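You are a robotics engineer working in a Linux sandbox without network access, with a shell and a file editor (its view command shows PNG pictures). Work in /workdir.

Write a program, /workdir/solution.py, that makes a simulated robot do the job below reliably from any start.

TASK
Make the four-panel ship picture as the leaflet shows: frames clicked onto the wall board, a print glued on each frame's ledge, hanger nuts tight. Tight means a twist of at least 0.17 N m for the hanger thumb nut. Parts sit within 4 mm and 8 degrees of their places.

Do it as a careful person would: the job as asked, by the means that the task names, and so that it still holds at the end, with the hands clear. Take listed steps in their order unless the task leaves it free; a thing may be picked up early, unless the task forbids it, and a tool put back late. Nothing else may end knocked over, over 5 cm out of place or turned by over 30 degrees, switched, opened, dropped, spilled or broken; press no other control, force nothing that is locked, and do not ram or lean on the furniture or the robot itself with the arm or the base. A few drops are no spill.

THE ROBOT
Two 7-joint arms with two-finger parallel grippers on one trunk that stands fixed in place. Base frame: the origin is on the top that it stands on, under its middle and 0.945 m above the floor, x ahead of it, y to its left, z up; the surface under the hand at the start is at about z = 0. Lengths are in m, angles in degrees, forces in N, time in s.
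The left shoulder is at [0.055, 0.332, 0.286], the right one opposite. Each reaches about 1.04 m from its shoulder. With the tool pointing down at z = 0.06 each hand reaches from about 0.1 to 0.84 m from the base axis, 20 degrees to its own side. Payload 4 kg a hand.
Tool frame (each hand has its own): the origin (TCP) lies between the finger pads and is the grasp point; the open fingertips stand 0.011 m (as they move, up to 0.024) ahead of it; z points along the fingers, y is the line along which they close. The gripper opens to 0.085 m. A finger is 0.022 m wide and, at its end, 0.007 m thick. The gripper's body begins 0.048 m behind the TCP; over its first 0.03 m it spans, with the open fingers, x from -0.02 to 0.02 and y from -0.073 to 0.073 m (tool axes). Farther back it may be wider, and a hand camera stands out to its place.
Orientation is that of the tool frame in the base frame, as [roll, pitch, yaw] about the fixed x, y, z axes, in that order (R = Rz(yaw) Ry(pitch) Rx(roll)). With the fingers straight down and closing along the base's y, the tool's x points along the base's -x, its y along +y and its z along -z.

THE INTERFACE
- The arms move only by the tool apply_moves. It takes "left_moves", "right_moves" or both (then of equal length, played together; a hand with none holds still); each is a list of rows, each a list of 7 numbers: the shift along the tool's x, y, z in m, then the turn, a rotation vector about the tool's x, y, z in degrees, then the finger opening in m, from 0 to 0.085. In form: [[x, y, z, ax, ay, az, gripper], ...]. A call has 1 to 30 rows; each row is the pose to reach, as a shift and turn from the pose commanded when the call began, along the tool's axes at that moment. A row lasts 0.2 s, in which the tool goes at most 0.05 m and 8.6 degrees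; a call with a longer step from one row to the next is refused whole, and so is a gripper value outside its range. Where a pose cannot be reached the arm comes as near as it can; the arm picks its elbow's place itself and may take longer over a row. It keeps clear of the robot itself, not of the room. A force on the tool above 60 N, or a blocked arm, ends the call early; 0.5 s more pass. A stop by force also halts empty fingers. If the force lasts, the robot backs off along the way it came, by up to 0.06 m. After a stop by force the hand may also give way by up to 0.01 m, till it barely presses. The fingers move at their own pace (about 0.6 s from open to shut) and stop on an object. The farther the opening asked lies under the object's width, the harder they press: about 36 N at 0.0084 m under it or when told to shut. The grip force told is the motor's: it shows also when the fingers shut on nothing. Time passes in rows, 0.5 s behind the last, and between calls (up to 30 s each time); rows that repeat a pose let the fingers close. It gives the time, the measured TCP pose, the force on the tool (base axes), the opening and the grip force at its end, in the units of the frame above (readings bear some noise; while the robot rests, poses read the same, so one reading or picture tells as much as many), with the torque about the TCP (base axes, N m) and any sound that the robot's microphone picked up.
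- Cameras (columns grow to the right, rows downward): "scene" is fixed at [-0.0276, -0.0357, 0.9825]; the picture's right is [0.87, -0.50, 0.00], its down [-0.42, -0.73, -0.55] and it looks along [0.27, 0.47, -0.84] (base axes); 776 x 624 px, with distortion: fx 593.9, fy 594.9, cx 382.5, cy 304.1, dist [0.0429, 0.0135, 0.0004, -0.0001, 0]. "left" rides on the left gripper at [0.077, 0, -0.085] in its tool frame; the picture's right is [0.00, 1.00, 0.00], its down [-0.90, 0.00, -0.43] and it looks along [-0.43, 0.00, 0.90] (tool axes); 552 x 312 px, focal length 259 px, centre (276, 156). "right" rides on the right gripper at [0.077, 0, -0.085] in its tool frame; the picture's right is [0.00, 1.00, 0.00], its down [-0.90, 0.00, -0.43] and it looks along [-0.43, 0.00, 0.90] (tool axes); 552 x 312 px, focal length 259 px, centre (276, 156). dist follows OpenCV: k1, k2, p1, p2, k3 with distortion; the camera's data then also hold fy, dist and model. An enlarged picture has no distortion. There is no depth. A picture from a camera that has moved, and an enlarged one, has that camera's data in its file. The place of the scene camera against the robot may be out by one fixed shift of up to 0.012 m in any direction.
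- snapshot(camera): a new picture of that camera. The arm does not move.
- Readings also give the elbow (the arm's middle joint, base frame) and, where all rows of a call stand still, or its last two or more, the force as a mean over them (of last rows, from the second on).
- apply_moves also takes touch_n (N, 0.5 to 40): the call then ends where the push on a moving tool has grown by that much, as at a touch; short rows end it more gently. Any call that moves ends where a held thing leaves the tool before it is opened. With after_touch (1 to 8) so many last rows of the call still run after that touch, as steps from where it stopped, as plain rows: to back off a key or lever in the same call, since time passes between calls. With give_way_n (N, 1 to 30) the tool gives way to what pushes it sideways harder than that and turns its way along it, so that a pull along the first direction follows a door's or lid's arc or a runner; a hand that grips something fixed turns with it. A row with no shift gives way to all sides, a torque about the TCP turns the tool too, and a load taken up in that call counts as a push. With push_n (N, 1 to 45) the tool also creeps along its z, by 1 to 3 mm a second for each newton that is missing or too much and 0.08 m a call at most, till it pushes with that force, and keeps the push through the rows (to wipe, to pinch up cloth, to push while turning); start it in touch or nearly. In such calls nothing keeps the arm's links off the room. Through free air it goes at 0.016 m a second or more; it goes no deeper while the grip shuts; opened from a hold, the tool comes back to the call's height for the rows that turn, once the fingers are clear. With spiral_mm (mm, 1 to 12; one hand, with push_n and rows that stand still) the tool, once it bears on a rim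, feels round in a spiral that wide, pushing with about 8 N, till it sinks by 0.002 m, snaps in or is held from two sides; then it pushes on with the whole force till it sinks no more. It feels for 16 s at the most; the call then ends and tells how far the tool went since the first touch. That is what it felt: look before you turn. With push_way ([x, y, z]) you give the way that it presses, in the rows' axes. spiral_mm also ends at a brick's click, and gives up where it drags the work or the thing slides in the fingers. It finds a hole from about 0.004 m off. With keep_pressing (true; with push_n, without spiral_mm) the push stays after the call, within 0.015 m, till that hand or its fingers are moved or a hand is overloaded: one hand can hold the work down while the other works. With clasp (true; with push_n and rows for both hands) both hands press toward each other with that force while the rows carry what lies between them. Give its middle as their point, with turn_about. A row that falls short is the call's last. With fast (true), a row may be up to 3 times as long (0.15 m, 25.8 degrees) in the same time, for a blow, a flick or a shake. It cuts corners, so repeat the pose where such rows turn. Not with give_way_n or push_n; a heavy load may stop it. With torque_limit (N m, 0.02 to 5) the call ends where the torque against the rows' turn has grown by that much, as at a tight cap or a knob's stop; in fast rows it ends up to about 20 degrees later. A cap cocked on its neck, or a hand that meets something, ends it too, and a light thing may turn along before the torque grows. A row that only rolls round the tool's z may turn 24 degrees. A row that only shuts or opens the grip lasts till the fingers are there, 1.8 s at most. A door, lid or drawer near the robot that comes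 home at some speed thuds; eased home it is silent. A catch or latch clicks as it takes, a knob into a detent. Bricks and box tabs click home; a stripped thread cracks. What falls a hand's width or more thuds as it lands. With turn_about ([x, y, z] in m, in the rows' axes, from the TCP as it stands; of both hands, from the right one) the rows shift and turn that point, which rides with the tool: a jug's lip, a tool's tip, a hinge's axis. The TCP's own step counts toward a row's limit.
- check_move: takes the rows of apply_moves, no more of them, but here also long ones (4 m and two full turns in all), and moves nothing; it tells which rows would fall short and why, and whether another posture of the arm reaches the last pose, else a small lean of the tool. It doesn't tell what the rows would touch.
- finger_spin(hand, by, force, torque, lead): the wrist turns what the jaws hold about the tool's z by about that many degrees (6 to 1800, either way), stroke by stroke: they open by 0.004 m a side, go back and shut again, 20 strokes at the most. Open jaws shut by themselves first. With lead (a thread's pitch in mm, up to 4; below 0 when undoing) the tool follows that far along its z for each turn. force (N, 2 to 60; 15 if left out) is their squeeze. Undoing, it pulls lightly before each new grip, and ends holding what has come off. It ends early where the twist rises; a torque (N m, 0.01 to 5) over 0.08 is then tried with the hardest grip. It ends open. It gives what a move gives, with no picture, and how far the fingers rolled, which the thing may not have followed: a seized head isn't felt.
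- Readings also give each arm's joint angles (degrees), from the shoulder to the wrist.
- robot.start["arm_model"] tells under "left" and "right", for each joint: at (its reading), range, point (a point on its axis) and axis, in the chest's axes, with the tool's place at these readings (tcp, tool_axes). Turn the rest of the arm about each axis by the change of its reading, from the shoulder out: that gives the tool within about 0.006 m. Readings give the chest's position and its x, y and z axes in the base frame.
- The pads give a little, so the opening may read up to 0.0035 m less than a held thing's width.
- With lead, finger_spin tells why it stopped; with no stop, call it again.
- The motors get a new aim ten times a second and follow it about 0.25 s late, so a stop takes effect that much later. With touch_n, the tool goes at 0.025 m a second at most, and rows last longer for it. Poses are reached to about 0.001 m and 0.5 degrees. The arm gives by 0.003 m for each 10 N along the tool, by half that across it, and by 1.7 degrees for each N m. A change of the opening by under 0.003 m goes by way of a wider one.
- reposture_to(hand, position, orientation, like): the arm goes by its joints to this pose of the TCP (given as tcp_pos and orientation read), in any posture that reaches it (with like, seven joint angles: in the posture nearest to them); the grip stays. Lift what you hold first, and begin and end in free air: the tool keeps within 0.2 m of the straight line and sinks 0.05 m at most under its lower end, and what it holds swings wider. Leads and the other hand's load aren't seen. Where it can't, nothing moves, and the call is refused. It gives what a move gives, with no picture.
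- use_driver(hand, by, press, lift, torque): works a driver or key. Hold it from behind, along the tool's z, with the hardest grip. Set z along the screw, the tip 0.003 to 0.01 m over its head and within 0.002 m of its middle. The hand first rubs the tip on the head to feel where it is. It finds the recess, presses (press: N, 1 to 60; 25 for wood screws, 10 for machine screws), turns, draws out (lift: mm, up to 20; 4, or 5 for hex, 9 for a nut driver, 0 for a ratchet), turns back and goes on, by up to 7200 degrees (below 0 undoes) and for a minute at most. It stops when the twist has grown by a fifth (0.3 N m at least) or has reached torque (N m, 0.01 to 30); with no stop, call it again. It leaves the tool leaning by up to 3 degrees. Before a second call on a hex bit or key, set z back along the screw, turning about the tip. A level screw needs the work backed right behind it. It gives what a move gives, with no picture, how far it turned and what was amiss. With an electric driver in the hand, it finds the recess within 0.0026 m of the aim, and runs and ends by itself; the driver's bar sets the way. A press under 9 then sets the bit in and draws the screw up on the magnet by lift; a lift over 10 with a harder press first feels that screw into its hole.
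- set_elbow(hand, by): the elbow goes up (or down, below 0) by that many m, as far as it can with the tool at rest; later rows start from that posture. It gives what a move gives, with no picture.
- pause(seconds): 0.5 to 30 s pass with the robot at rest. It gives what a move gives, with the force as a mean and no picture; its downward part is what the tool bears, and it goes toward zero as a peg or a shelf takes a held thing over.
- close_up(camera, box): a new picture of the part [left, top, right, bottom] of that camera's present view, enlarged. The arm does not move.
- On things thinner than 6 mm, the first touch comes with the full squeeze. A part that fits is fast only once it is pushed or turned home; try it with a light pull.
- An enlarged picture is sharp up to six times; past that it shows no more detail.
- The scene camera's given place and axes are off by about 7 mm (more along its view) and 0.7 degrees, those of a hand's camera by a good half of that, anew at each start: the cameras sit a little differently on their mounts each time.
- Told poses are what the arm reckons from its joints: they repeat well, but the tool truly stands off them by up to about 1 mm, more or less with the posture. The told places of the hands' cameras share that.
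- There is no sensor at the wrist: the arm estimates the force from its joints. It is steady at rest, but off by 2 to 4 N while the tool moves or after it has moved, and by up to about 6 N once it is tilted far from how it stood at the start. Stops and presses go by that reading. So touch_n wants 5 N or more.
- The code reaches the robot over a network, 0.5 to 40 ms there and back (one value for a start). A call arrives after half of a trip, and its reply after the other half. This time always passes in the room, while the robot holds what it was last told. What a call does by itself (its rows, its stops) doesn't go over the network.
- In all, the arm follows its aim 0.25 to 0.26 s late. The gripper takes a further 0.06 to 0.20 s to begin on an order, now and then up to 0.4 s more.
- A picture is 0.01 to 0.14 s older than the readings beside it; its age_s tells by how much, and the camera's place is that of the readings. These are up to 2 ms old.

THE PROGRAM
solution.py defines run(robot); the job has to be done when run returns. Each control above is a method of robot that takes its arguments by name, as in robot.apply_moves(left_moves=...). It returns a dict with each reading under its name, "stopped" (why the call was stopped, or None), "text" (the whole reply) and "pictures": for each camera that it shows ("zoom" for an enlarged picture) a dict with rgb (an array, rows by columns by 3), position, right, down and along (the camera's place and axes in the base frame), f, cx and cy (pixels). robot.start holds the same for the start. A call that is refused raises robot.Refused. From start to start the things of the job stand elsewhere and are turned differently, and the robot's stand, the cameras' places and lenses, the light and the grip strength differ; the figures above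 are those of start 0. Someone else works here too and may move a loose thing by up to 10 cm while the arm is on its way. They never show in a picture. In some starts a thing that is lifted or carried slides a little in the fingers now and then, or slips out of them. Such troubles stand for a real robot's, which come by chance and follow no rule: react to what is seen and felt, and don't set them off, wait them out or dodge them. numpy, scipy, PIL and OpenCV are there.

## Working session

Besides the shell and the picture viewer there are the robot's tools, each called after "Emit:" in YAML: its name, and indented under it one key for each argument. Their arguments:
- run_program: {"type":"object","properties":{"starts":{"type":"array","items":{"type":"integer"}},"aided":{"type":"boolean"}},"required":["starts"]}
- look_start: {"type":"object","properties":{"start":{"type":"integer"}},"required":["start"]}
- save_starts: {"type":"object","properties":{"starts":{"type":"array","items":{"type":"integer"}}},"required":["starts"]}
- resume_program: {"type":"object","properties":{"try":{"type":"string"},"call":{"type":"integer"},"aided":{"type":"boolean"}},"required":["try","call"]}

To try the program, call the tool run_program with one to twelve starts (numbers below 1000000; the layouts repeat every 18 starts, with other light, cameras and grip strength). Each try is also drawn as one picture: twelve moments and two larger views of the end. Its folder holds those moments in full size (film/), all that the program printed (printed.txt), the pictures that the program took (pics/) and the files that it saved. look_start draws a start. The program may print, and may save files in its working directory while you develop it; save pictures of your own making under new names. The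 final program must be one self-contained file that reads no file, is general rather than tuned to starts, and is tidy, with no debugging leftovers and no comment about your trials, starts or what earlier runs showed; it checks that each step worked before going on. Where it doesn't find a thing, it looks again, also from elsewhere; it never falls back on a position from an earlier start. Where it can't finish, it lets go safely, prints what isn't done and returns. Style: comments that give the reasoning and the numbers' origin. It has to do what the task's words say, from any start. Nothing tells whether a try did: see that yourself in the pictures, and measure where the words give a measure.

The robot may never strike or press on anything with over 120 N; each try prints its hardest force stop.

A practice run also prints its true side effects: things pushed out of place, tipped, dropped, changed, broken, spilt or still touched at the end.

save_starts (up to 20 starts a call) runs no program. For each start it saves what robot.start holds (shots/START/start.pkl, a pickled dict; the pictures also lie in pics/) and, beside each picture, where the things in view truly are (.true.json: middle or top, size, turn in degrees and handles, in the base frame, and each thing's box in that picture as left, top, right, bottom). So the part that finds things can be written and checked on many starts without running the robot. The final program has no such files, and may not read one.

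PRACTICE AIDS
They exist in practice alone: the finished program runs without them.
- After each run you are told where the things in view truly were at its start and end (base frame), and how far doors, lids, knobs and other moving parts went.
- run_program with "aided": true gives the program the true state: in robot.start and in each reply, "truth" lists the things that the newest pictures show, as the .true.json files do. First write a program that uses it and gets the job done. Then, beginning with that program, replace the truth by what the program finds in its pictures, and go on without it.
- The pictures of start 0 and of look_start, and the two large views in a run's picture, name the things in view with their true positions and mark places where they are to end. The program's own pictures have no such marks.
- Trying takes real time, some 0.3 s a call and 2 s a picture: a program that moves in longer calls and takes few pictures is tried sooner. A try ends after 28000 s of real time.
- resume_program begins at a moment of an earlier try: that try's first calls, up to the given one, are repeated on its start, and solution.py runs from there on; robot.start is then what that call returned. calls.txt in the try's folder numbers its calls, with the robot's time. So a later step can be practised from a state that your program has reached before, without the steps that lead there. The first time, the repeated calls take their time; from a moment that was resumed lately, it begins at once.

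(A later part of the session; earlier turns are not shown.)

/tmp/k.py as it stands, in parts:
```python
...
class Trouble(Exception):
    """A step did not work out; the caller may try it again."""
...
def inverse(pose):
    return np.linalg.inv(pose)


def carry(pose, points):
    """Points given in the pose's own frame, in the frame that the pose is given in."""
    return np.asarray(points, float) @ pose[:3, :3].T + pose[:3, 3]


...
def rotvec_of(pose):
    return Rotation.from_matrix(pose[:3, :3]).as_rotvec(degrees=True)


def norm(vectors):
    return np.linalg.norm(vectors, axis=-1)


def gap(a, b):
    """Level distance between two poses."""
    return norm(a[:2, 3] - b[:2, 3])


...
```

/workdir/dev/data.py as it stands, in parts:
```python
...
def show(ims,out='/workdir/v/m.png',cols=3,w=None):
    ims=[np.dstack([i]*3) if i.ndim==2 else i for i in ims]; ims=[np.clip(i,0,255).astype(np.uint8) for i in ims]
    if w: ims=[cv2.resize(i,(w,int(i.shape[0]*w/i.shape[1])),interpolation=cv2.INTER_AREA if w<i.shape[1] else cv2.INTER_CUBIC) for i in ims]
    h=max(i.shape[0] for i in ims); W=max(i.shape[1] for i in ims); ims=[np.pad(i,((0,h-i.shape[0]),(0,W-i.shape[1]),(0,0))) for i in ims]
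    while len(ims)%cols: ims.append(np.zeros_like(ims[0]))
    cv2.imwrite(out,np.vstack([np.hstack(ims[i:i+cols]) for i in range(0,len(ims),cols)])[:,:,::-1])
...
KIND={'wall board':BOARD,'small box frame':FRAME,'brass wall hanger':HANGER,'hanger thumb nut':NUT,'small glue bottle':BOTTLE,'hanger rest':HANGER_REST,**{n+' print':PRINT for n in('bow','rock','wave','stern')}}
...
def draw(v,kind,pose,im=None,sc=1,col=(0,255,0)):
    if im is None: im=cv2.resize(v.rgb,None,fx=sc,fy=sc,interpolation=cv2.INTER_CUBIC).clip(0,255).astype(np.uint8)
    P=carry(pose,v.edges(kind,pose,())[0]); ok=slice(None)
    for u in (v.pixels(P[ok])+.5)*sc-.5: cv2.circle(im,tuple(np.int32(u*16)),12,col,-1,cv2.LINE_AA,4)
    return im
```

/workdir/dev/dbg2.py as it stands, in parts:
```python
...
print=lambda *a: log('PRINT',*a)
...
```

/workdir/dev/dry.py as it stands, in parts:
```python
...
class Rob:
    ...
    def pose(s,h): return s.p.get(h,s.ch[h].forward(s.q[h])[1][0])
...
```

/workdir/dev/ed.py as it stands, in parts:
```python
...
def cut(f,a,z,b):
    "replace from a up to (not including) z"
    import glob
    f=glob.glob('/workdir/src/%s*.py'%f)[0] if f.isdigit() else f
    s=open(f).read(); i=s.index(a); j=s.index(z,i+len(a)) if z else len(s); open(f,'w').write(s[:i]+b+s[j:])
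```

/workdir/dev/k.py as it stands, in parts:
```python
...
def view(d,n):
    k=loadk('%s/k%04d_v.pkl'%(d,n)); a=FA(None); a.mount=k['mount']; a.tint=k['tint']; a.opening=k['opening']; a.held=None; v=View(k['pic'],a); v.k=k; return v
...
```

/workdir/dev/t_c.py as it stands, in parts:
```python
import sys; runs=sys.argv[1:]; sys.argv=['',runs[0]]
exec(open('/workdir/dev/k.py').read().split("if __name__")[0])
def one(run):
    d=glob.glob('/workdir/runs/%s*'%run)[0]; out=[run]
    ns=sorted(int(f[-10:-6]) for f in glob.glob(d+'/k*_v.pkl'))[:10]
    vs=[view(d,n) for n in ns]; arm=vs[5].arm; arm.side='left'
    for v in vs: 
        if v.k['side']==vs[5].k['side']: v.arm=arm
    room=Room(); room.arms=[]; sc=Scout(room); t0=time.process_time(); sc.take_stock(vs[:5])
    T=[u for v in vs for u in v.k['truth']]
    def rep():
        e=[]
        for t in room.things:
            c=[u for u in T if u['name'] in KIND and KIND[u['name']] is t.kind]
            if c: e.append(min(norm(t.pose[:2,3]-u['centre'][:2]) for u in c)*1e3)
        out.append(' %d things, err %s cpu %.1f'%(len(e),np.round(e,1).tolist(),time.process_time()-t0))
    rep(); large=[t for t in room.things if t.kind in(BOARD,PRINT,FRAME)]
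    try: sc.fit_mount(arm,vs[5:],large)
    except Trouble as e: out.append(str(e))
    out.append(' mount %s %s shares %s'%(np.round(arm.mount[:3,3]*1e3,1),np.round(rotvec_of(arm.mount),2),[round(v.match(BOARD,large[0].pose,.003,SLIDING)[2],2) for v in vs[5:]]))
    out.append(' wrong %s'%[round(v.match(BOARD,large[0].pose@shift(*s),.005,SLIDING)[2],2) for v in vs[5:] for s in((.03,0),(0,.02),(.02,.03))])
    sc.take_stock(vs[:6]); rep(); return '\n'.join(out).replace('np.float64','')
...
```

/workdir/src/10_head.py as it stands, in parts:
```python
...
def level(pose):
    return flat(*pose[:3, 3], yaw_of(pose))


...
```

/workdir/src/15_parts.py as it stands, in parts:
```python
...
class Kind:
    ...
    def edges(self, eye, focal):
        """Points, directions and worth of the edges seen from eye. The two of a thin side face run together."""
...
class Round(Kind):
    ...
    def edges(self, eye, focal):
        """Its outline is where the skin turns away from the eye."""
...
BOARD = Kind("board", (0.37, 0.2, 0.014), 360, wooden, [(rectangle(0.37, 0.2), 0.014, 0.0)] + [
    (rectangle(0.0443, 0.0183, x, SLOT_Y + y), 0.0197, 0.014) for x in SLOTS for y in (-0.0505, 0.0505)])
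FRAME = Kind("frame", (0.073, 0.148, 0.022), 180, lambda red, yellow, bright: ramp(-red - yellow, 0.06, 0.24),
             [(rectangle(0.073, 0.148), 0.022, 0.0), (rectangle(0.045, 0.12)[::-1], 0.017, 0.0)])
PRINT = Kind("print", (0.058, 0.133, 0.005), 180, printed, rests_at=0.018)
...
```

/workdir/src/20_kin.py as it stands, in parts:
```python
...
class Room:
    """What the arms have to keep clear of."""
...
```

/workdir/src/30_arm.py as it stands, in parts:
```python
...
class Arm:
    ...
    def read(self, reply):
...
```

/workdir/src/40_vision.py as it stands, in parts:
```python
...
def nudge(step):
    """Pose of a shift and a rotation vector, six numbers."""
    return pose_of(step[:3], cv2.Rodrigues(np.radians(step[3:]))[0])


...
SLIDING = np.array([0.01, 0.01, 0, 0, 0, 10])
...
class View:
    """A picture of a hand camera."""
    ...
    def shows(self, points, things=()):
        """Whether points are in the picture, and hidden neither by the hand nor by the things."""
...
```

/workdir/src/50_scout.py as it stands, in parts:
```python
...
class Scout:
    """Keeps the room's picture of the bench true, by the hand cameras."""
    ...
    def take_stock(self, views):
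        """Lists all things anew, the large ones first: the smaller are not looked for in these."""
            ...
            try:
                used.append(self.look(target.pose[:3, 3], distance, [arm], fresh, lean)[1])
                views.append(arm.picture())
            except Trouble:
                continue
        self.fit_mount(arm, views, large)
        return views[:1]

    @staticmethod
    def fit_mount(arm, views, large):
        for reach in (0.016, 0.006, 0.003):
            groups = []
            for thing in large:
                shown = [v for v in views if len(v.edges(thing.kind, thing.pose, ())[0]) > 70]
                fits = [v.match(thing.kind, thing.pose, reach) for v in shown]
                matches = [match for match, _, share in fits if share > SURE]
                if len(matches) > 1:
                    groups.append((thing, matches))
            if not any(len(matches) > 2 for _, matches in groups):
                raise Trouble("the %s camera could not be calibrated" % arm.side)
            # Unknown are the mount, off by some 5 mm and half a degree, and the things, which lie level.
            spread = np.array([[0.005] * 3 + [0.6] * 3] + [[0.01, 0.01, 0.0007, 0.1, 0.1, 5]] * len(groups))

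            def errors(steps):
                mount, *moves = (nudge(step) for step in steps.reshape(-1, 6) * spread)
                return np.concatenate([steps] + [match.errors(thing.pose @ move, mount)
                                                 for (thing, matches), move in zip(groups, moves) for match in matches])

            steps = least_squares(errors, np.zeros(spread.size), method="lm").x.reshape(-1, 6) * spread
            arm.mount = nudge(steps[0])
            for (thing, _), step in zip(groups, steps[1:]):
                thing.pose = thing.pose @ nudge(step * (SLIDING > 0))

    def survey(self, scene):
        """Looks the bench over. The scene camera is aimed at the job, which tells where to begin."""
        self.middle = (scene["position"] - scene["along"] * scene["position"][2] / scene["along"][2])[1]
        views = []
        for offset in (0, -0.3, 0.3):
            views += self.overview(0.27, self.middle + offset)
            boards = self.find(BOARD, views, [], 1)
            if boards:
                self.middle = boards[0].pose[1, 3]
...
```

```bash
cd /workdir; cat dev/k.py dev/s.sh dev/v.sh dev/ed.py dev/dry.py dev/off.py; ls runs | tail -40; df -h . | tail -1
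```

```text
# k.py run n n n : show logged views with the kind's model drawn where it was expected
exec(open('/workdir/dev/data.py').read())
d=glob.glob('/workdir/runs/%s*'%sys.argv[1])[0]; ims=[]
NAMES={k.name:k for k in(BOARD,FRAME,PRINT,HANGER,NUT,BOTTLE)}
def view(d,n):
    k=loadk('%s/k%04d_v.pkl'%(d,n)); a=FA(None); a.mount=k['mount']; a.tint=k['tint']; a.opening=k['opening']; a.held=None; v=View(k['pic'],a); v.k=k; return v
if __name__=='__main__':
    for n in sys.argv[2:]:
        v=view(d,int(n.strip('p'))); ims.append(draw(v,NAMES[v.k['kind']],v.k['pose'],sc=700/v.rgb.shape[1]) if v.k['kind'] and 'p' not in n else cv2.resize(v.rgb,None,fx=700/v.rgb.shape[1],fy=700/v.rgb.shape[1],interpolation=cv2.INTER_CUBIC))
    show(ims,cols=2)
#!/bin/bash
# s.sh run-prefix : short summary of each start
for d in /workdir/runs/$1*; do echo "== $(basename $d) $(grep '^STEP' $d/log.txt | tail -1) | $(tail -1 $d/log.txt | cut -c1-100)"; grep -a "^PRINT\|^FAILED\|Error\|REFUSED\|on board\|thud\|crack" $d/log.txt | cut -c1-${2:-420}; done
#!/bin/bash
# v.sh run from to [width] : log between STEP from and STEP to, tidied
d=$(ls -d /workdir/runs/$1* | head -1); awk -v a=$2 -v b=$3 '/^STEP/{on=($2>=a&&$2<=b)} on' $d/log.txt | grep -v "repost dq=[0-9]* *p.*\] $\|snapshot\|close_up" | sed "s/ q=\[[^]]*\]//; s/[\"']stopped in row [0-9]* ([a-z]* hand): the force on the tool changed by as much.*/TOUCH/; s/stopped in row/row/; s/apply_ //; s/-0\.0,/0,/g; s/ 0\.0,/ 0,/g; s/\[0\.0,/[0,/; s/{'touch_n': \([0-9]*\)}/T\1/; s/, /,/g" | cut -c1-${4:-200}
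def sub(f,a,b,n=1):
    import glob
    f=glob.glob('/workdir/src/%s*.py'%f)[0] if f.isdigit() else f
    s=open(f).read(); assert a in s,(f,a); open(f,'w').write(s.replace(a,b,n))
def cut(f,a,z,b):
    "replace from a up to (not including) z"
    import glob
    f=glob.glob('/workdir/src/%s*.py'%f)[0] if f.isdigit() else f
    s=open(f).read(); i=s.index(a); j=s.index(z,i+len(a)) if z else len(s); open(f,'w').write(s[:i]+b+s[j:])
# kinematic dry run of the job, no vision:  dry.py layouts [seed]
exec(open('/workdir/dev/data.py').read())
import inspect,traceback,multiprocessing as mp
class Rob:
    class Refused(Exception): pass
    def __init__(s,n):
        s.start=Fake(n).start; s.ch={h:Chain(s.start,h) for h in('left','right')}
        s.q={h:np.array(s.start[h+'_joint angles'],float) for h in s.ch}; s.w={h:.085 for h in s.ch}; s.t=0; s.p={}; s.turned=0; s.tw=0; s.out=[]
    def pose(s,h): return s.p.get(h,s.ch[h].forward(s.q[h])[1][0])
    def reply(s,stopped=None):
        r=dict(text='heard: snap',stopped=stopped)
        for h in s.ch:
            p=s.pose(h); r.update({h+'_tcp_pos':p[:3,3],h+'_orientation':Rotation.from_matrix(p[:3,:3]).as_euler('xyz',degrees=True),h+'_joint angles':s.q[h],h+'_gripper_width':s.w[h],h+'_grip_force':0,h+'_ft_torque':[0,0,s.tw]})
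        return r
    def reposture_to(s,hand,position,orientation,like): s.t+=1.5+np.abs(s.q[hand]-like).max()/25; s.q[hand]=np.array(like); s.p.pop(hand,0); return s.reply()
    def apply_moves(s,**k):
        h='left' if 'left_moves' in k else 'right'; rows=k[h+'_moves']; p0=s.pose(h); assert len(rows)<=30; prev=np.eye(4)
        for r in rows:
            m=pose_of(r[:3],Rotation.from_rotvec(r[3:6],degrees=True).as_matrix()); d=inverse(prev)@m; prev=m
            assert norm(d[:3,3])<.05 and norm(rotvec_of(d))<8.6,('long row',d)
            q=s.ch[h].solve(p0@m,s.q[h][2],np.sign(s.q[h][5]))
            if not s.ch[h].slack(q)>-.5: s.out.append('  UNREACH %s %s %s'%(h,np.round(q),[f.function for f in inspect.stack()[2:6]]))
            if np.isfinite(q).all(): s.q[h]=q
        s.p[h]=p0@m; s.w[h]=rows[-1][6]; s.t+=.5+.2*len(rows); s.tw=s.tw+.1 if s.w[h]==0 else 0
        if 'torque_limit' in k:
            s.turned+=norm(rows[-1][3:6])
            if s.turned>2160: s.turned=0; return s.reply('torque')
        return s.reply()
class V:
    def __init__(s,arm): s.tool=arm.pose
    def match(s,kind,pose,*a,**k): return None,pose,1
    def dabs(s,p): return 6
    def motif(s,pose): return V.name,pose
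Arm.picture=lambda s,*a: V(s)
Arm.holds=lambda s,g: True
adjust=lambda m,p,f: p
Scout.seek=lambda s,t: setattr(t,'doubtful',False)
_creep=Arm.creep
def creep(s,pose,force=None):
    f=inspect.stack()[1].function
    if f in('offer','feel') and force: pose=shift(z=.006)@pose
    if f=='set_down': pose=shift(z=.02)@pose
    if f=='dab': _creep(s,pose@shift(z=-.012)); return .01
    return _creep(s,pose,6)
Arm.creep=creep
EXTRA=json.load(open('/workdir/dev/extra.json'))
def layout(n):
    T=lay.truth(n)
    for u in EXTRA.get(str(n),[]):
        if not any(u['name']==t['name'] and norm(np.subtract(u['centre'],t['centre']))<.02 for t in T): T.append(u)
    return T
def one(a):
    n,seed=a; rob=Rob(n); rob.start={**rob.start,**rob.reply()}; job=Job(rob); out=rob.out; rng=np.random.default_rng(seed*100+n)
    def survey(s):
        for t in layout(n):
            if t['name'] in KIND:
                k=KIND[t['name']]; p=tpose(t)
                if k is BOARD: p[2,3]=.007
                if k is HANGER_REST: p=p@turn('z',90)
                s.room.things.append(Thing(k,p,t['name'] if k is PRINT else None))
                if k is PRINT: s.room.things.append(Thing(PRINT_REST,p@shift(z=-.0165)))
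            if 'ship' in t['name']: s.room.leaflet=flat(t['centre'][0]-.0965,t['centre'][1],0,t['yaw']+90)
        s.board=s.choose(BOARD); b=s.board.pose; s.scout.middle=b[1,3]
        if s.room.leaflet is None: s.room.leaflet=flat(max(carry(b,np.c_[rectangle(.37,.2),np.zeros(4)])[:,0])+.02,b[1,3],0,0)
        s.scout.extent=[t.pose for t in s.room.things]
        for k,c in((BOTTLE,1),(NUT,2),(HANGER,2),(FRAME,4)):
            while sum(t.kind is k for t in s.room.things)<c:
                t=Thing(k,None); sp=s.spots(t,shift(.4,b[1,3]+(.3 if k in(FRAME,HANGER) else -.5)))[0]; t.pose=sp[0]; s.room.things.append(t); out.append('  (made up %s at %s)'%(k.name,t.pose[:2,3]))
        if seed:
            for t in s.room.things:
                if t.kind in(BOTTLE,NUT,HANGER,FRAME) and rng.random()<.5:
                    for _ in range(30):
                        d=rng.uniform(-.1,.1,2); p=shift(*d)@t.pose@turn('z',rng.uniform(-30,30)); p[2,3]=t.size[2]/2; pts=carry(p,t.kind.points); pts[:,2]=.005
                        if norm(d)<.1 and all(to_box(pts,o.pose,o.size).min()>.012 for o in s.room.things if o is not t) and s.room.distance(pts,[t]).min()>.02 and min(norm((pts-a.chain.foot)[:,:2]).min() for a in s.arms)>.06: t.pose=p; break
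    job.survey=lambda: survey(job)
    _pick=job.pick
    def pick(t,plan):
        V.name=t.name
        if plan.arm and (plan.cost>25 or not plan.grip.final): out.append('  pick %s at %s by %s cost %.0f tilt %.0f %s'%(t.name,np.round(t.pose[:2,3],2),plan.arm.side,plan.cost,180-tilt_of(plan.pose),'' if plan.grip.final else 'nonfinal'))
        return _pick(t,plan)
    job.pick=pick; _sd=job.set_down
    def sd(a,T):
        if a.held.kind is not BOTTLE: out.append('  set down %s %s'%(a.held.name,T[0][:2,3]))
        _sd(a,T)
    job.set_down=sd
    global print; print=lambda *a: out.append('  '+' '.join(map(str,a))); t0=time.process_time(); times=[]
    try:
        for st in job.steps():
            t=rob.t
            if not job.attempt(*st): out.append('  FAILED '+st[0]); break
            if 'tighten' in st[0] or 'glue' in st[0]: times.append(round(rob.t-t))
        job.finish()
    except Exception: out.append(traceback.format_exc())
    return '%d/%d: sim %.0f cpu %.0f %s gluer %s\n'%(n,seed,rob.t,time.process_time()-t0,times,job.gluer and job.gluer.side)+''.join(o+'\n' for o in dict.fromkeys(out))
if __name__=='__main__':
    cv2.setNumThreads(1)
    with mp.Pool(2) as P:
        for r in P.imap(one,[(n,s) for n in eval(sys.argv[1]) for s in eval(sys.argv[2] if len(sys.argv)>2 else '[0]')]): sys.stdout.write(r)
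# offline helpers: exec the src pieces
import sys,glob,pickle,json,time; sys.path[:0]=['/workdir/dev']
for f in sorted(glob.glob('/workdir/src/[0-9]*.py')): exec(compile(open(f).read(),f,'exec'))
import lay
np.set_printoptions(precision=4,suppress=True,linewidth=200)
class Fake:
    class Refused(Exception): pass
    def __init__(s,n): s.start=pickle.load(open(f'/workdir/shots/{n}/start.pkl','rb'))
def tpose(t): return flat(*t['centre'],t['yaw'])
012_start6
013_start0
014_start0
015_start0
016_start0
017_start0
018_start0
019_start0
020_start0
021_start0
022_start11
022_start12
022_start14
022_start3
022_start6
022_start9
023_start0
024_start29
025_start19
025_start24
025_start26
025_start30
025_start32
026_start36
027_start36
028_start36
029_start36
030_start36
031_start36
032_start0
032_start36
032_start54
032_start72
032_start90
033_start54
033_start55
033_start56
033_start57
033_start60
033_start65
/dev/vda        252G  2.4G   79G   3% /
```

```bash
cd /workdir; cat dev/data.py; for r in 54 55 56 57 60 65; do echo == $r; awk '/^STEP 1 /{exit} {print}' runs/033_start$r/log.txt | grep -a "snapshot\|PRINT" | cut -c1-80 | tr '\n' ';' | cut -c1-900; echo; done
```

```text
exec(open('/workdir/dev/off.py').read())
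def loadk(f):
    d=pickle.load(open(f,'rb')); d['pic']['rgb']=cv2.imdecode(d['pic'].pop('png'),1); return d
def ks(run,tag='*'): return [loadk(f) for f in sorted(glob.glob(f'/workdir/runs/{run}/k???_{tag}.pkl'))]
RUNS=['024_start29']+['025_start%d'%s for s in(19,24,26,30,32)]
def show(ims,out='/workdir/v/m.png',cols=3,w=None):
    ims=[np.dstack([i]*3) if i.ndim==2 else i for i in ims]; ims=[np.clip(i,0,255).astype(np.uint8) for i in ims]
    if w: ims=[cv2.resize(i,(w,int(i.shape[0]*w/i.shape[1])),interpolation=cv2.INTER_AREA if w<i.shape[1] else cv2.INTER_CUBIC) for i in ims]
    h=max(i.shape[0] for i in ims); W=max(i.shape[1] for i in ims); ims=[np.pad(i,((0,h-i.shape[0]),(0,W-i.shape[1]),(0,0))) for i in ims]
    while len(ims)%cols: ims.append(np.zeros_like(ims[0]))
    cv2.imwrite(out,np.vstack([np.hstack(ims[i:i+cols]) for i in range(0,len(ims),cols)])[:,:,::-1])
class FA:
    def __init__(s,room): s.room=room; s.mount=np.eye(4); s.tint=np.ones(3); s.held=None
def views(run,tag='*',arms=None):
    room=Room(); arms=arms or {h:FA(room) for h in('left','right')}; out=[]
    for k in ks(run,tag):
        a=arms[k['side']]; a.pose=k['tool']; a.opening=k['opening']; v=View(k['pic'],a); v.k=k; out.append(v)
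    return out
KIND={'wall board':BOARD,'small box frame':FRAME,'brass wall hanger':HANGER,'hanger thumb nut':NUT,'small glue bottle':BOTTLE,'hanger rest':HANGER_REST,**{n+' print':PRINT for n in('bow','rock','wave','stern')}}
def things(run):
    out=[]
    for t in pickle.load(open(f'/workdir/runs/{run}/truth.pkl','rb')):
        if t['name'] in KIND:
            k=KIND[t['name']]; p=tpose(t)
            if k is BOARD: p[2,3]=.007
            if k is PRINT: p[2,3]=.0205
            if k is BOTTLE: p[2,3]=.0625
            if k is HANGER_REST: p=p@turn('z',90)
            th=Thing(k,p); th.name=t['name']; th.t=t; out.append(th)
    return out
def draw(v,kind,pose,im=None,sc=1,col=(0,255,0)):
    if im is None: im=cv2.resize(v.rgb,None,fx=sc,fy=sc,interpolation=cv2.INTER_CUBIC).clip(0,255).astype(np.uint8)
    P=carry(pose,v.edges(kind,pose,())[0]); ok=slice(None)
    for u in (v.pixels(P[ok])+.5)*sc-.5: cv2.circle(im,tuple(np.int32(u*16)),12,col,-1,cv2.LINE_AA,4)
    return im
== 54
  #5 snapshot left;  #7 snapshot left;  #9 snapshot left;  #11 snapshot left;  #13 snapshot left;  #16 snapshot left;  #18 snapshot left;  #20 snapshot left;  #23 snapshot left;  #25 snapshot left;  #31 snapshot right;  #33 snapshot right;  #35 snapshot right;  #38 snapshot right;  #40 snapshot right;

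== 55
  #4 snapshot left;  #6 snapshot left;  #8 snapshot left;  #10 snapshot left;  #12 snapshot left;  #15 snapshot left;  #17 snapshot left;  #19 snapshot left;  #22 snapshot left;  #24 snapshot left;PRINT look the bench over: the left camera could not be calibrated;  #28 snapshot left;  #30 snapshot left;  #32 snapshot left;  #34 snapshot left;  #36 snapshot left;  #39 snapshot left;  #41 snapshot left;  #43 snapshot left;  #46 snapshot left;  #48 snapshot left;PRINT look the bench over: the left camera could not be calibrated;  #52 snapshot left;  #54 snapshot left;  #56 snapshot left;  #58 snapshot left;  #60 snapshot left;  #63 snapshot left;  #65 snapshot left;  #67 snapshot left;  #70 snapshot left;  #72 snapshot left;PRINT look the bench over: the left camera could not be calibrated;  #76 snapshot left;  #78 snapshot left;  #80 snapshot left;  #82 snapshot left;  #84 snapshot left;  

== 56
  #5 snapshot left;  #7 snapshot left;  #9 snapshot left;  #11 snapshot left;  #13 snapshot left;  #16 snapshot left;  #18 snapshot left;  #20 snapshot left;  #23 snapshot left;  #25 snapshot left;PRINT look the bench over: the left camera could not be calibrated;  #29 snapshot left;  #31 snapshot left;  #33 snapshot left;  #35 snapshot left;  #37 snapshot left;  #40 snapshot left;  #42 snapshot left;  #44 snapshot left;  #47 snapshot left;  #49 snapshot left;PRINT look the bench over: the left camera could not be calibrated;  #53 snapshot left;  #55 snapshot left;  #57 snapshot left;  #59 snapshot left;  #61 snapshot left;  #64 snapshot left;  #66 snapshot left;  #68 snapshot left;  #71 snapshot left;  #73 snapshot left;PRINT look the bench over: the left camera could not be calibrated;  #77 snapshot left;  #79 snapshot left;  #81 snapshot left;  #83 snapshot left;  #85 snapshot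 left;  

== 57
  #4 snapshot left;  #6 snapshot left;  #8 snapshot left;  #10 snapshot left;  #12 snapshot left;  #15 snapshot left;  #17 snapshot left;  #19 snapshot left;  #22 snapshot left;  #24 snapshot left;  #29 snapshot right;  #31 snapshot right;  #33 snapshot right;  #36 snapshot right;  #38 snapshot right;

== 60
  #4 snapshot left;  #6 snapshot left;  #8 snapshot left;  #10 snapshot left;  #12 snapshot left;  #15 snapshot left;  #17 snapshot left;  #19 snapshot left;  #22 snapshot left;  #24 snapshot left;  #30 snapshot right;  #32 snapshot right;  #34 snapshot right;  #38 snapshot right;  #41 snapshot right;

== 65
  #4 snapshot left;  #6 snapshot left;  #8 snapshot left;  #10 snapshot left;  #12 snapshot left;  #15 snapshot left;  #17 snapshot left;  #19 snapshot left;  #22 snapshot left;  #24 snapshot left;PRINT look the bench over: the left camera could not be calibrated;  #28 snapshot left;  #30 snapshot left;  #32 snapshot left;  #34 snapshot left;  #36 snapshot left;  #39 snapshot left;  #41 snapshot left;  #43 snapshot left;  #46 snapshot left;  #48 snapshot left;PRINT look the bench over: the left camera could not be calibrated;  #52 snapshot left;  #54 snapshot left;  #56 snapshot left;  #58 snapshot left;  #60 snapshot left;  #63 snapshot left;  #65 snapshot left;  #67 snapshot left;  #70 snapshot left;  #72 snapshot left;PRINT look the bench over: the left camera could not be calibrated;  #76 snapshot left;  #78 snapshot left;  #80 snapshot left;  #82 snapshot left;  #84 snapshot left;  
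```

```bash
cd /workdir; export OMP_NUM_THREADS=1; time python3 dev/t_c.py 033_start{54,55,56,57,60,65}
```

```text
033_start54
 15 things, err [1.8, 2.9, 3.1, 4.2, 3.2, 1.2, 7.6, 2.0, 1.0, 3.0, 2.8, 2.9, 2.9, 1.9, 2.3] cpu 9.5
 mount [ 1.3 -0.4 -2.3] [ 0.2  -0.18  0.34] shares [(0.93), (0.97), (0.94), (0.96), (0.87)]
 wrong [(0.6), (0.77), (0.32), (0.57), (0.5), (0.33), (0.54), (0.42), (0.23), (0.64), (0.6), (0.23), (0.34), (0.42), (0.14)]
 15 things, err [1.3, 1.4, 0.4, 0.9, 1.0, 1.3, 6.4, 2.2, 0.5, 1.6, 2.6, 0.8, 1.4, 1.8, 0.8] cpu 23.7
033_start55
 15 things, err [9.4, 3.8, 2.4, 6.1, 6.8, 7.4, 6.6, 1.7, 0.5, 5.2, 5.4, 6.9, 2.2, 7.5, 5.3] cpu 9.5
 mount [-3.9 -0.1 -7.4] [-0.17 -0.1   0.4 ] shares [(0.92), (0.97), (0.94), (0.96), (0.92)]
 wrong [(0.6), (0.64), (0.36), (0.58), (0.54), (0.36), (0.57), (0.3), (0.26), (0.62), (0.36), (0.29), (0.37), (0.41), (0.19)]
 15 things, err [1.9, 1.9, 1.8, 1.1, 0.9, 2.0, 4.1, 1.9, 5.1, 1.8, 6.6, 2.5, 2.7, 3.6, 1.1] cpu 23.8
033_start56
 14 things, err [2.3, 4.2, 3.5, 3.8, 2.5, 5.4, 1.4, 8.0, 4.8, 3.3, 0.3, 4.1, 1.0, 3.4] cpu 9.6
 mount [0.1 0.7 5.9] [ 0.11 -0.62  1.64] shares [(0.92), (0.78), (0.56), (0.86), (0.33)]
 wrong [(0.6), (0.75), (0.39), (0.51), (0.47), (0.29), (0.3), (0.41), (0.18), (0.59), (0.58), (0.22), (0.28), (0.36), (0.16)]
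 15 things, err [4.3, 2.5, 6.3, 1.8, 6.7, 6.7, 7.3, 18.2, 3.4, 6.4, 5.6, 9.8, 11.9, 169.5, 7.7] cpu 24.7
033_start57
 15 things, err [5.0, 3.0, 3.1, 2.8, 2.5, 4.0, 4.2, 7.0, 5.9, 3.0, 5.8, 4.5, 3.5, 3.8, 4.9] cpu 9.9
 mount [-0.1  0.7  1.4] [ 0.66 -0.66  1.38] shares [(0.95), (0.71), (0.61), (0.87), (0.31)]
 wrong [(0.59), (0.57), (0.44), (0.47), (0.45), (0.25), (0.28), (0.33), (0.18), (0.6), (0.41), (0.21), (0.3), (0.31), (0.16)]
 15 things, err [2.9, 6.4, 7.7, 9.0, 3.9, 11.2, 0.8, 9.5, 8.3, 2.7, 8.7, 10.4, 5.3, 3.5, 0.6] cpu 25.2
033_start60
 15 things, err [6.3, 4.3, 4.5, 5.7, 5.9, 7.0, 3.9, 4.3, 5.4, 4.7, 5.5, 12.4, 4.7, 5.4, 4.2] cpu 10.3
 mount [-3.9 -0.4 -2.2] [ 0.6  -0.07  1.19] shares [(0.96), (0.81), (0.63), (0.72), (0.64)]
 wrong [(0.56), (0.54), (0.29), (0.45), (0.38), (0.18), (0.35), (0.23), (0.12), (0.49), (0.29), (0.11), (0.42), (0.34), (0.2)]
 15 things, err [2.4, 2.3, 0.5, 2.5, 3.1, 1.1, 3.0, 1.7, 3.0, 2.6, 3.9, 6.5, 2.8, 1.5, 16.3] cpu 26.7
033_start65
 15 things, err [10.1, 8.9, 8.2, 8.3, 8.9, 9.1, 8.4, 8.0, 7.8, 7.9, 5.7, 14.0, 8.8, 8.7, 7.4] cpu 10.3
 mount [ 1.7  2.5 -2.6] [-0.68 -0.33  0.34] shares [(0.94), (0.92), (0.97), (0.91), (0.93)]
 wrong [(0.66), (0.61), (0.39), (0.61), (0.44), (0.3), (0.55), (0.32), (0.14), (0.62), (0.39), (0.19), (0.56), (0.33), (0.22)]
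 15 things, err [1.9, 2.3, 0.9, 0.7, 2.8, 1.3, 1.9, 6.5, 0.7, 1.5, 1.4, 3.7, 1.8, 2.1, 1.1] cpu 25.4
real	1m16.166s
user	2m27.863s
sys	0m2.334s
```

```bash
cd /workdir; cat > dev/t_c2.py <<'E'
import sys; run=sys.argv[1]
exec(open('/workdir/dev/k.py').read().split("if __name__")[0])
ns=sorted(int(f[-10:-6]) for f in glob.glob(d+'/k*_v.pkl'))[:10]
vs=[view(d,n) for n in ns]; arm=vs[5].arm; arm.side='left'
for v in vs: v.arm=arm
room=Room(); room.arms=[]; sc=Scout(room); sc.take_stock(vs[:5])
large=[t for t in room.things if t.kind in(BOARD,PRINT,FRAME)]
_m=View.match
def m(s,kind,pose,reach,*a,**k):
    r=_m(s,kind,pose,reach,*a,**k); dd=inverse(pose)@r[1]
    print(vs.index(s),kind.name,reach,len(r[0].points),round(r[2],2),np.round(dd[:3,3]*1e3,1),np.round(rotvec_of(dd),1)); return r
View.match=m
for v in vs[5:]: print(np.round(v.tool[:3,3],3), np.round(v.k['tool'][:3,3]-v.tool[:3,3],4))
sc.fit_mount(arm,vs[5:],large)
print(np.round(arm.mount[:3,3]*1e3,1),np.round(rotvec_of(arm.mount),2))
show([draw(v,BOARD,large[0].pose,sc=1.3) for v in vs[5:]],cols=2)
E
OMP_NUM_THREADS=1 python3 dev/t_c2.py 033_start57
```

```text
[0.269 0.496 0.397] [0. 0. 0.]
[0.322 0.495 0.21 ] [0. 0. 0.]
[0.321 0.547 0.105] [0. 0. 0.]
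[0.366 0.416 0.146] [0. 0. 0.]
[0.345 0.495 0.115] [0. 0. 0.]
5 board 0.016 456 0.95 [-1.1 -5.7 -2. ] [-0.1  0.2  0. ]
6 board 0.016 436 0.97 [-3.3 -4.6 -0.6] [-0.3  0.1  0. ]
7 board 0.016 259 0.96 [-5.6 -3.8 -0.8] [-0.1  0.5 -0.1]
8 board 0.016 340 0.96 [-3.4  0.6 -1.3] [ 0.2 -0.3 -0. ]
9 board 0.016 318 0.88 [-6.2 -0.8  0. ] [ 0.3  0.1 -0. ]
5 print 0.016 143 0.96 [ 8.  -3.  -2.7] [ 0.2 -0.5  0.9]
5 print 0.016 143 0.89 [ 5.9 -2.7  0.2] [-0.3 -0.4  0.2]
5 print 0.016 115 0.87 [ 9.5 -1.6 -5. ] [-2.9 -1.2 -2.4]
5 print 0.016 114 0.91 [ 12.4   0.2 -10.4] [-4.  -1.7 -2.4]
5 frame 0.016 249 0.77 [-1.3 -5.6 -7.2] [ 1.1 -0.5  0.1]
5 frame 0.016 267 0.76 [-20.4  -1.8  20.4] [-1.  -1.7 -0.8]
6 frame 0.016 114 0.91 [ 27.1  -2.5 -18.2] [ 0.3 -3.4 -0.1]
5 frame 0.016 143 1.0 [ 12.1  -7.1 -18.9] [ 0.5 -1.8  0.1]
5 board 0.006 456 0.94 [ 0.2  0.9 -3.7] [0.6 0.5 0.1]
6 board 0.006 436 0.97 [ 0.3  0.1 -3. ] [ 0.3 -0.2 -0. ]
7 board 0.006 268 0.95 [ 0.2 -0.2 -2.6] [ 0.1 -0.2 -0. ]
8 board 0.006 351 0.96 [-0.  -0.4 -2.4] [-0.6  0.   0.1]
9 board 0.006 319 0.89 [-0.1  0.2 -1.9] [-0.3  0.1 -0. ]
5 print 0.006 143 0.96 [ 4.4 -3.9 -6.2] [ 0.8 -0.2 -0.1]
5 print 0.006 143 0.89 [ 2.3 -5.1 -3.8] [ 0.4 -0.2 -0.7]
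5 print 0.006 114 0.86 [ 6.8 -4.3 -4.9] [-3.  -0.5 -4.1]
5 print 0.006 113 0.86 [ 6.5 -1.6 -4.8] [-3.  -0.6 -3.2]
5 frame 0.006 236 0.86 [2.2 0.1 1.1] [ 0.2 -0.9 -1.2]
5 frame 0.006 267 0.71 [-4.8  0.2  5.9] [-1.8 -0.2 -2.1]
6 frame 0.006 118 0.92 [ 29.    0.7 -19. ] [ 3.2 -2.9  2.7]
5 frame 0.006 71 0.88 [ 16.4  14.4 -17.1] [ 1.7 -2.2 -1. ]
5 frame 0.006 155 0.93 [ 11.8 -10.7 -17.3] [ 1.1 -2.   0.1]
5 board 0.003 456 0.94 [-0.3  0.9 -3.4] [0.6 0.6 0. ]
6 board 0.003 436 0.97 [ 0.4  0.2 -2.6] [ 0.3 -0.2 -0. ]
7 board 0.003 268 0.95 [ 0.3 -0.4 -2.2] [ 0.3 -0.2 -0. ]
8 board 0.003 353 0.96 [ 0.1 -0.4 -2.1] [-0.8 -0.1  0.1]
9 board 0.003 319 0.88 [-0.1  0.1 -1.6] [-0.3  0.1 -0.1]
5 print 0.003 143 0.78 [-0.6 -0.7 -0.4] [ 0.1  0.4 -1.1]
5 print 0.003 143 0.73 [-4.6  2.6  3.2] [3.7 1.  2. ]
5 print 0.003 108 0.86 [ 1.5 -4.1  1.4] [6.1 0.3 3.8]
5 print 0.003 111 0.86 [ 2.7 -5.2  1.4] [-2.6  0.6 -3.4]
5 frame 0.003 242 0.77 [ 0.9 -5.7  7.9] [-0.3  1.8  1.1]
5 frame 0.003 267 0.76 [ 0.6  0.8 -1.1] [-1.2 -1.7 -1.7]
6 frame 0.003 119 0.9 [ 27.6   2.1 -17.7] [ 3.4 -2.8  2.8]
5 frame 0.003 97 0.71 [  3.2  11.7 -13.2] [3.1 5.3 2.7]
5 frame 0.003 172 0.86 [ 10.3  -2.2 -15.6] [-1.  -2.3 -1.6]
[-0.1  0.7  1.4] [ 0.66 -0.66  1.38]
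```

View /workdir/v/m.png

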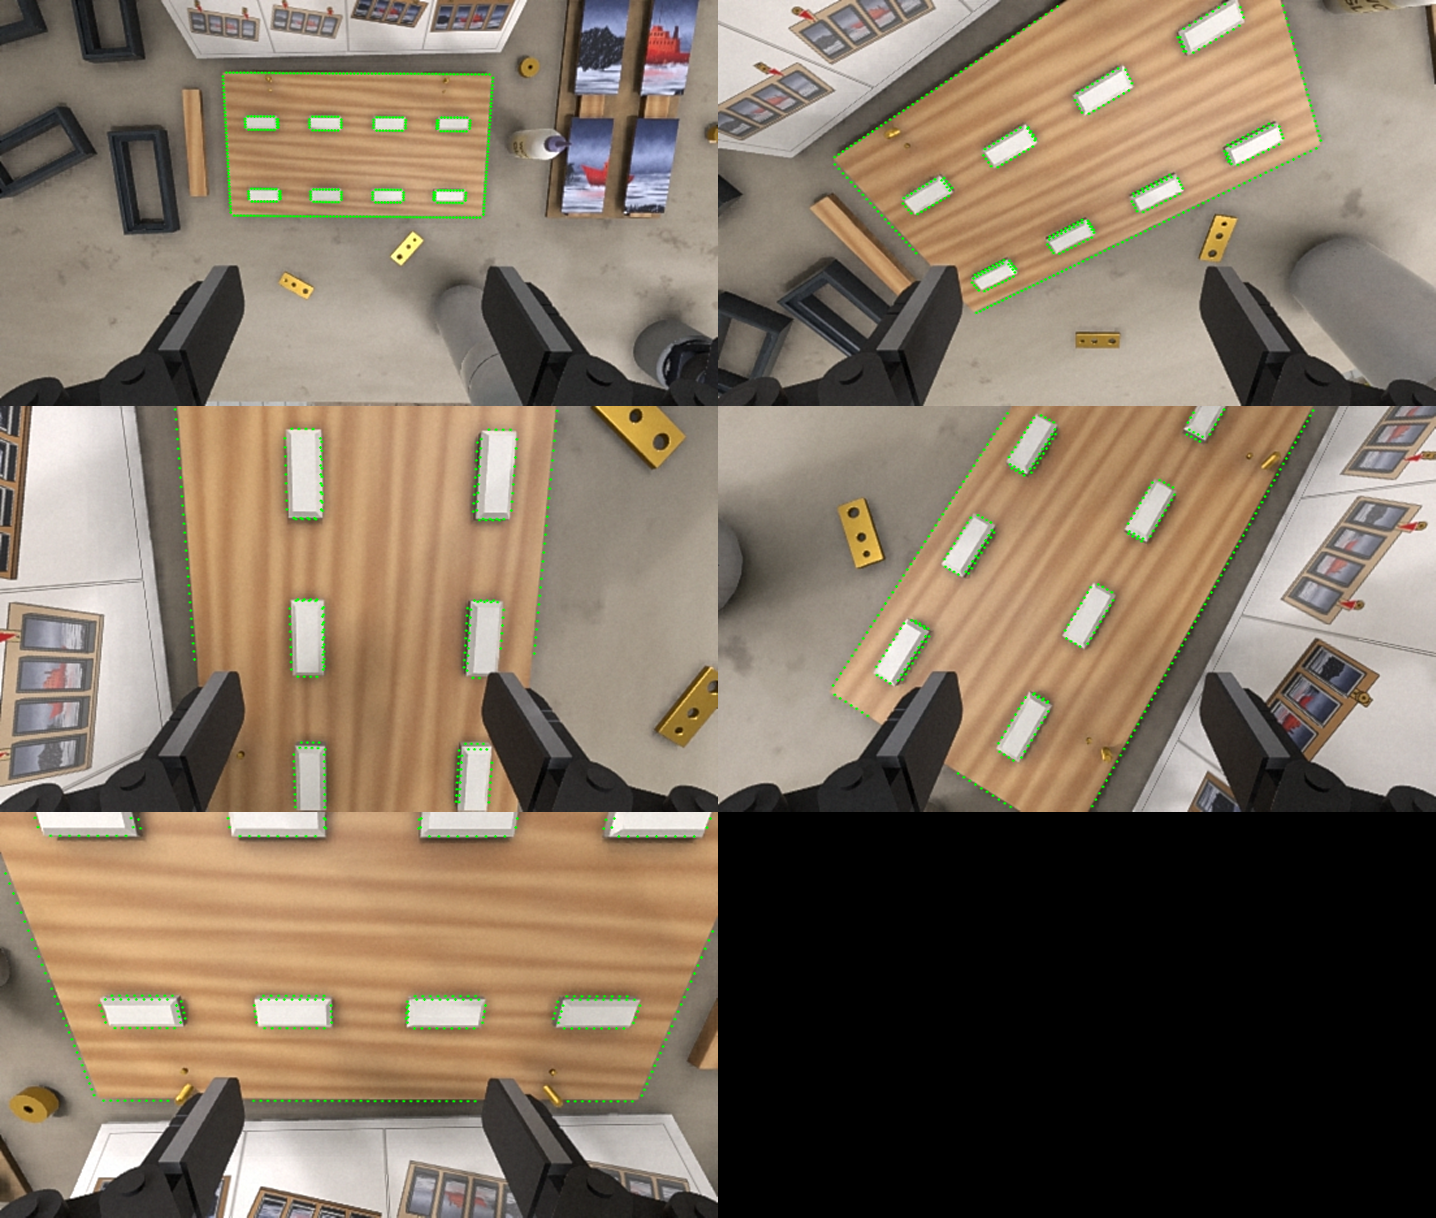

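```bash
cd /workdir; cat > /tmp/e.py <<'E'
exec(open('/workdir/dev/ed.py').read())
cut('50','    @staticmethod\n    def fit_mount','    def survey','''    @staticmethod
    def fit_mount(arm, views, large):
        """Unknown are the mount, off by some 5 mm and half a degree, and the things, which lie level."""
        for reach in (0.016, 0.006, 0.003):
            groups = []
            for thing in large:
                shown = [v for v in views if thing.kind is BOARD or v.shows(carry(thing.pose, thing.kind.points)).mean() > 0.7]
                fits = [v.match(thing.kind, thing.pose, reach) for v in shown]
                matches = [match for match, pose, share in fits if share > 0.7 and gap(pose, thing.pose) < 1.5 * reach]
                if len(matches) > 2:
                    groups.append((thing, matches))
            if not groups:
                raise Trouble("the %s camera could not be calibrated" % arm.side)
            spread = np.array([[0.005] * 3 + [0.6] * 3] + [[0.01, 0.01, 0.0007, 0.1, 0.1, 5]] * len(groups))

            def errors(steps):
                mount, *moves = (nudge(step) for step in steps.reshape(-1, 6) * spread)
                return np.concatenate([steps] + [match.errors(thing.pose @ move, mount)
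                                                 for (thing, matches), move in zip(groups, moves) for match in matches])

            steps = least_squares(errors, np.zeros(spread.size), loss="soft_l1", ftol=1e-4).x.reshape(-1, 6) * spread
            arm.mount = nudge(steps[0])
            for (thing, _), step in zip(groups, steps[1:]):
                thing.pose = thing.pose @ nudge(step * (SLIDING > 0))

''')
E
python3 /tmp/e.py; cat > dev/t_c.py <<'E'
import sys; runs=sys.argv[1:]; sys.argv=['',runs[0]]
exec(open('/workdir/dev/k.py').read().split("if __name__")[0])
def one(run):
    d=glob.glob('/workdir/runs/%s*'%run)[0]; out=[run]
    ns=sorted(int(f[-10:-6]) for f in glob.glob(d+'/k*_v.pkl'))[:15]
    vs=[view(d,n) for n in ns]; arms={}
    for v in vs: v.arm=arms.setdefault(v.k['side'],v.arm); v.arm.side=v.k['side']
    room=Room(); room.arms=[]; sc=Scout(room); t0=time.process_time(); sc.take_stock(vs[:5])
    T=[u for v in vs for u in v.k['truth']]
    def rep():
        e=[]
        for t in room.things:
            c=[u for u in T if u['name'] in KIND and KIND[u['name']] is t.kind]
            if c: e.append(min(norm(t.pose[:2,3]-u['centre'][:2]) for u in c)*1e3)
        out.append(' %d things, err %s cpu %.1f'%(len(e),np.round(e,1).tolist(),time.process_time()-t0))
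    rep(); large=[t for t in room.things if t.kind in(BOARD,PRINT,FRAME)]
    for grp in (vs[5:10],vs[10:15]):
        arm=grp[0].arm
        if grp is not vs and grp[0] is vs[10] and arm is vs[5].arm: continue
        try: sc.fit_mount(arm,grp,large)
        except Trouble as e: out.append(str(e))
        sh=[]
        for t in large:
            s=[round(float(v.match(t.kind,t.pose,.001,SLIDING*1e-3)[2]),2) for v in grp if len(v.edges(t.kind,t.pose,())[0])>100]
            if len(s)>2: sh.append((t.kind.name,s))
        out.append(' %s mount %s %s shares %s cpu %.1f'%(arm.side,np.round(arm.mount[:3,3]*1e3,1),np.round(rotvec_of(arm.mount),2),sh,time.process_time()-t0))
    sc.take_stock(vs[:6]); rep(); return '\n'.join(out).replace('np.float64','')
import multiprocessing as mp; cv2.setNumThreads(1)
with mp.Pool(2) as P:
    for r in P.imap(one,runs): print(r)
E
export OMP_NUM_THREADS=1; time python3 dev/t_c.py 033_start{54,55,56,57,60,65} 032_start{0,36,72,90}
```

```text
multiprocessing.pool.RemoteTraceback: 
"""
Traceback (most recent call last):
  File "/workdir/dev/t_c.py", line 8, in one
    room=Room(); room.arms=[]; sc=Scout(room); t0=time.process_time(); sc.take_stock(vs[:5])
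                                                                       ~~~~~~~~~~~~~^^^^^^^^
  File "/workdir/src/50_scout.py", line 91, in take_stock
    things = self.find(BOARD, views, [], 1)
  File "/workdir/src/50_scout.py", line 60, in find
    for contrast, pose in view.candidates(kind, masks + self.sheet)[:count + 2]:
                          ~~~~~~~~~~~~~~~^^^^^^^^^^^^^^^^^^^^^^^^^^
  File "/workdir/src/40_vision.py", line 108, in candidates
    rating = kind.colour(*self.colours(points))
                          ~~~~~~~~~~~~^^^^^^^^
  File "/workdir/src/40_vision.py", line 86, in colours
    rgb = (self.sample(self.rgb, self.pixels(points)) + 4) / self.arm.tint
          ~~~~~~~~~~~~~~~~~~~~~~~~~~~~~~~~~~~~~~~~~~~~~~~~~^~~~~~~~~~~~~~~
TypeError: unsupported operand type(s) for /: 'float' and 'NoneType'
"""

The above exception was the direct cause of the following exception:

Traceback (most recent call last):
  File "/workdir/dev/t_c.py", line 30, in <module>
    for r in P.imap(one,runs): print(r)
             ~~~~~~^^^^^^^^^^
TypeError: unsupported operand type(s) for /: 'float' and 'NoneType'

real	0m0.672s
user	0m0.607s
sys	0m0.126s
```

```bash
cd /workdir; sed -i "s/    for v in vs: v.arm=arms.setdefault(v.k\['side'\],v.arm); v.arm.side=v.k\['side'\]/    for v in vs:\n        v.arm=arms.setdefault(v.k['side'],v.arm); v.arm.side=v.k['side']\n        if v.k['tint'] is not None: v.arm.tint=v.k['tint']/" dev/t_c.py; export OMP_NUM_THREADS=1; time python3 dev/t_c.py 033_start{54,55,56,57,60,65} 032_start{0,36,72,90}
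```

```text
033_start54
 15 things, err [1.8, 2.9, 3.1, 4.2, 3.2, 1.2, 7.6, 2.0, 1.0, 3.0, 2.8, 2.9, 2.9, 1.9, 2.3] cpu 12.2
 left mount [ 1.1 -0.5 -1.8] [ 0.2  -0.11  0.21] shares [('board', [0.93, 0.97, 0.94, 0.95, 0.74])] cpu 14.5
the board is not in sight
 right mount [0. 0. 0.] [0. 0. 0.] shares [('print', [0.99, 0.91, 0.5]), ('print', [0.97, 0.97, 0.8, 0.66, 0.42])] cpu 14.8
 15 things, err [0.7, 1.0, 0.3, 0.7, 0.7, 1.3, 6.4, 2.2, 0.5, 1.1, 1.6, 0.9, 1.2, 1.1, 0.4] cpu 29.0
033_start55
 15 things, err [9.4, 3.8, 2.4, 6.1, 6.8, 7.4, 6.6, 1.7, 0.5, 5.2, 5.4, 6.9, 2.2, 7.5, 5.3] cpu 12.9
 left mount [-4.3 -0.6 -6.6] [-0.24  0.04  0.08] shares [('board', [0.94, 0.96, 0.85, 0.91, 0.78])] cpu 16.5
 15 things, err [1.3, 2.1, 0.5, 0.2, 0.1, 1.9, 2.0, 1.4, 5.3, 1.7, 5.2, 1.4, 1.9, 2.1, 1.4] cpu 30.9
033_start56
 14 things, err [2.3, 4.2, 3.5, 3.8, 2.5, 5.4, 1.4, 8.0, 4.8, 3.3, 0.3, 4.1, 1.0, 3.4] cpu 11.4
 left mount [-0.9  0.   4.6] [-0.13 -0.12  0.16] shares [('board', [0.94, 0.97, 0.94, 0.96, 0.78])] cpu 14.1
 14 things, err [0.7, 1.0, 1.4, 1.5, 1.2, 1.4, 1.6, 0.4, 2.2, 1.4, 1.2, 0.3, 1.3, 1.7] cpu 28.9
033_start57
 15 things, err [5.0, 3.0, 3.1, 2.8, 2.5, 4.0, 4.2, 7.0, 5.9, 3.0, 5.8, 4.5, 3.5, 3.8, 4.9] cpu 12.3
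 left mount [-1.4 -0.2  0.4] [ 0.4  -0.12 -0.05] shares [('board', [0.94, 0.95, 0.88, 0.95, 0.84])] cpu 15.2
the board is not in sight
 right mount [0. 0. 0.] [0. 0. 0.] shares [('print', [0.97, 0.58, 0.45, 0.22]), ('print', [0.77, 0.77, 0.93, 0.18, 0.32])] cpu 15.5
 15 things, err [0.4, 1.7, 1.3, 1.3, 1.6, 1.7, 0.4, 6.9, 6.5, 0.9, 0.8, 0.8, 0.4, 0.5, 0.3] cpu 30.0
033_start60
 15 things, err [6.3, 4.3, 4.5, 5.7, 5.9, 7.0, 3.9, 4.3, 5.4, 4.7, 5.5, 12.4, 4.7, 5.4, 4.2] cpu 11.8
 left mount [-4.3 -1.4 -3.3] [0.3  0.17 0.1 ] shares [('board', [0.94, 0.87, 0.89, 0.91, 0.93])] cpu 14.5
the board is not in sight
 right mount [0. 0. 0.] [0. 0. 0.] shares [('print', [0.82, 0.69, 0.44, 0.59, 0.36]), ('print', [0.72, 0.74, 0.8, 0.58])] cpu 14.7
 15 things, err [1.1, 1.5, 1.0, 0.1, 1.0, 0.9, 1.8, 0.6, 0.3, 1.6, 0.7, 8.1, 1.2, 0.8, 0.7] cpu 29.2
033_start65
 15 things, err [10.1, 8.9, 8.2, 8.3, 8.9, 9.1, 8.4, 8.0, 7.8, 7.9, 5.7, 14.0, 8.8, 8.7, 7.4] cpu 14.2
 left mount [ 1.8  2.6 -2.1] [-0.65 -0.26 -0.14] shares [('board', [0.89, 0.92, 0.97, 0.92, 0.9])] cpu 16.8
 15 things, err [2.3, 1.1, 0.8, 2.8, 0.8, 1.1, 1.2, 0.5, 4.2, 1.5, 1.9, 3.0, 2.9, 1.6, 2.2] cpu 32.6multiprocessing.pool.RemoteTraceback: 
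"""
Traceback (most recent call last):
  File "/workdir/dev/t_c.py", line 10, in one
    room=Room(); room.arms=[]; sc=Scout(room); t0=time.process_time(); sc.take_stock(vs[:5])
                                                                       ~~~~~~~~~~~~~^^^^^^^^
  File "/workdir/src/50_scout.py", line 93, in take_stock
    raise Trouble("the wall board is not to be seen")
Trouble: the wall board is not to be seen
"""

The above exception was the direct cause of the following exception:

Traceback (most recent call last):
  File "/workdir/dev/t_c.py", line 32, in <module>
    for r in P.imap(one,runs): print(r)
             ~~~~~~^^^^^^^^^^
Trouble: the wall board is not to be seen

real	1m36.747s
user	3m1.082s
sys	0m3.304s
```

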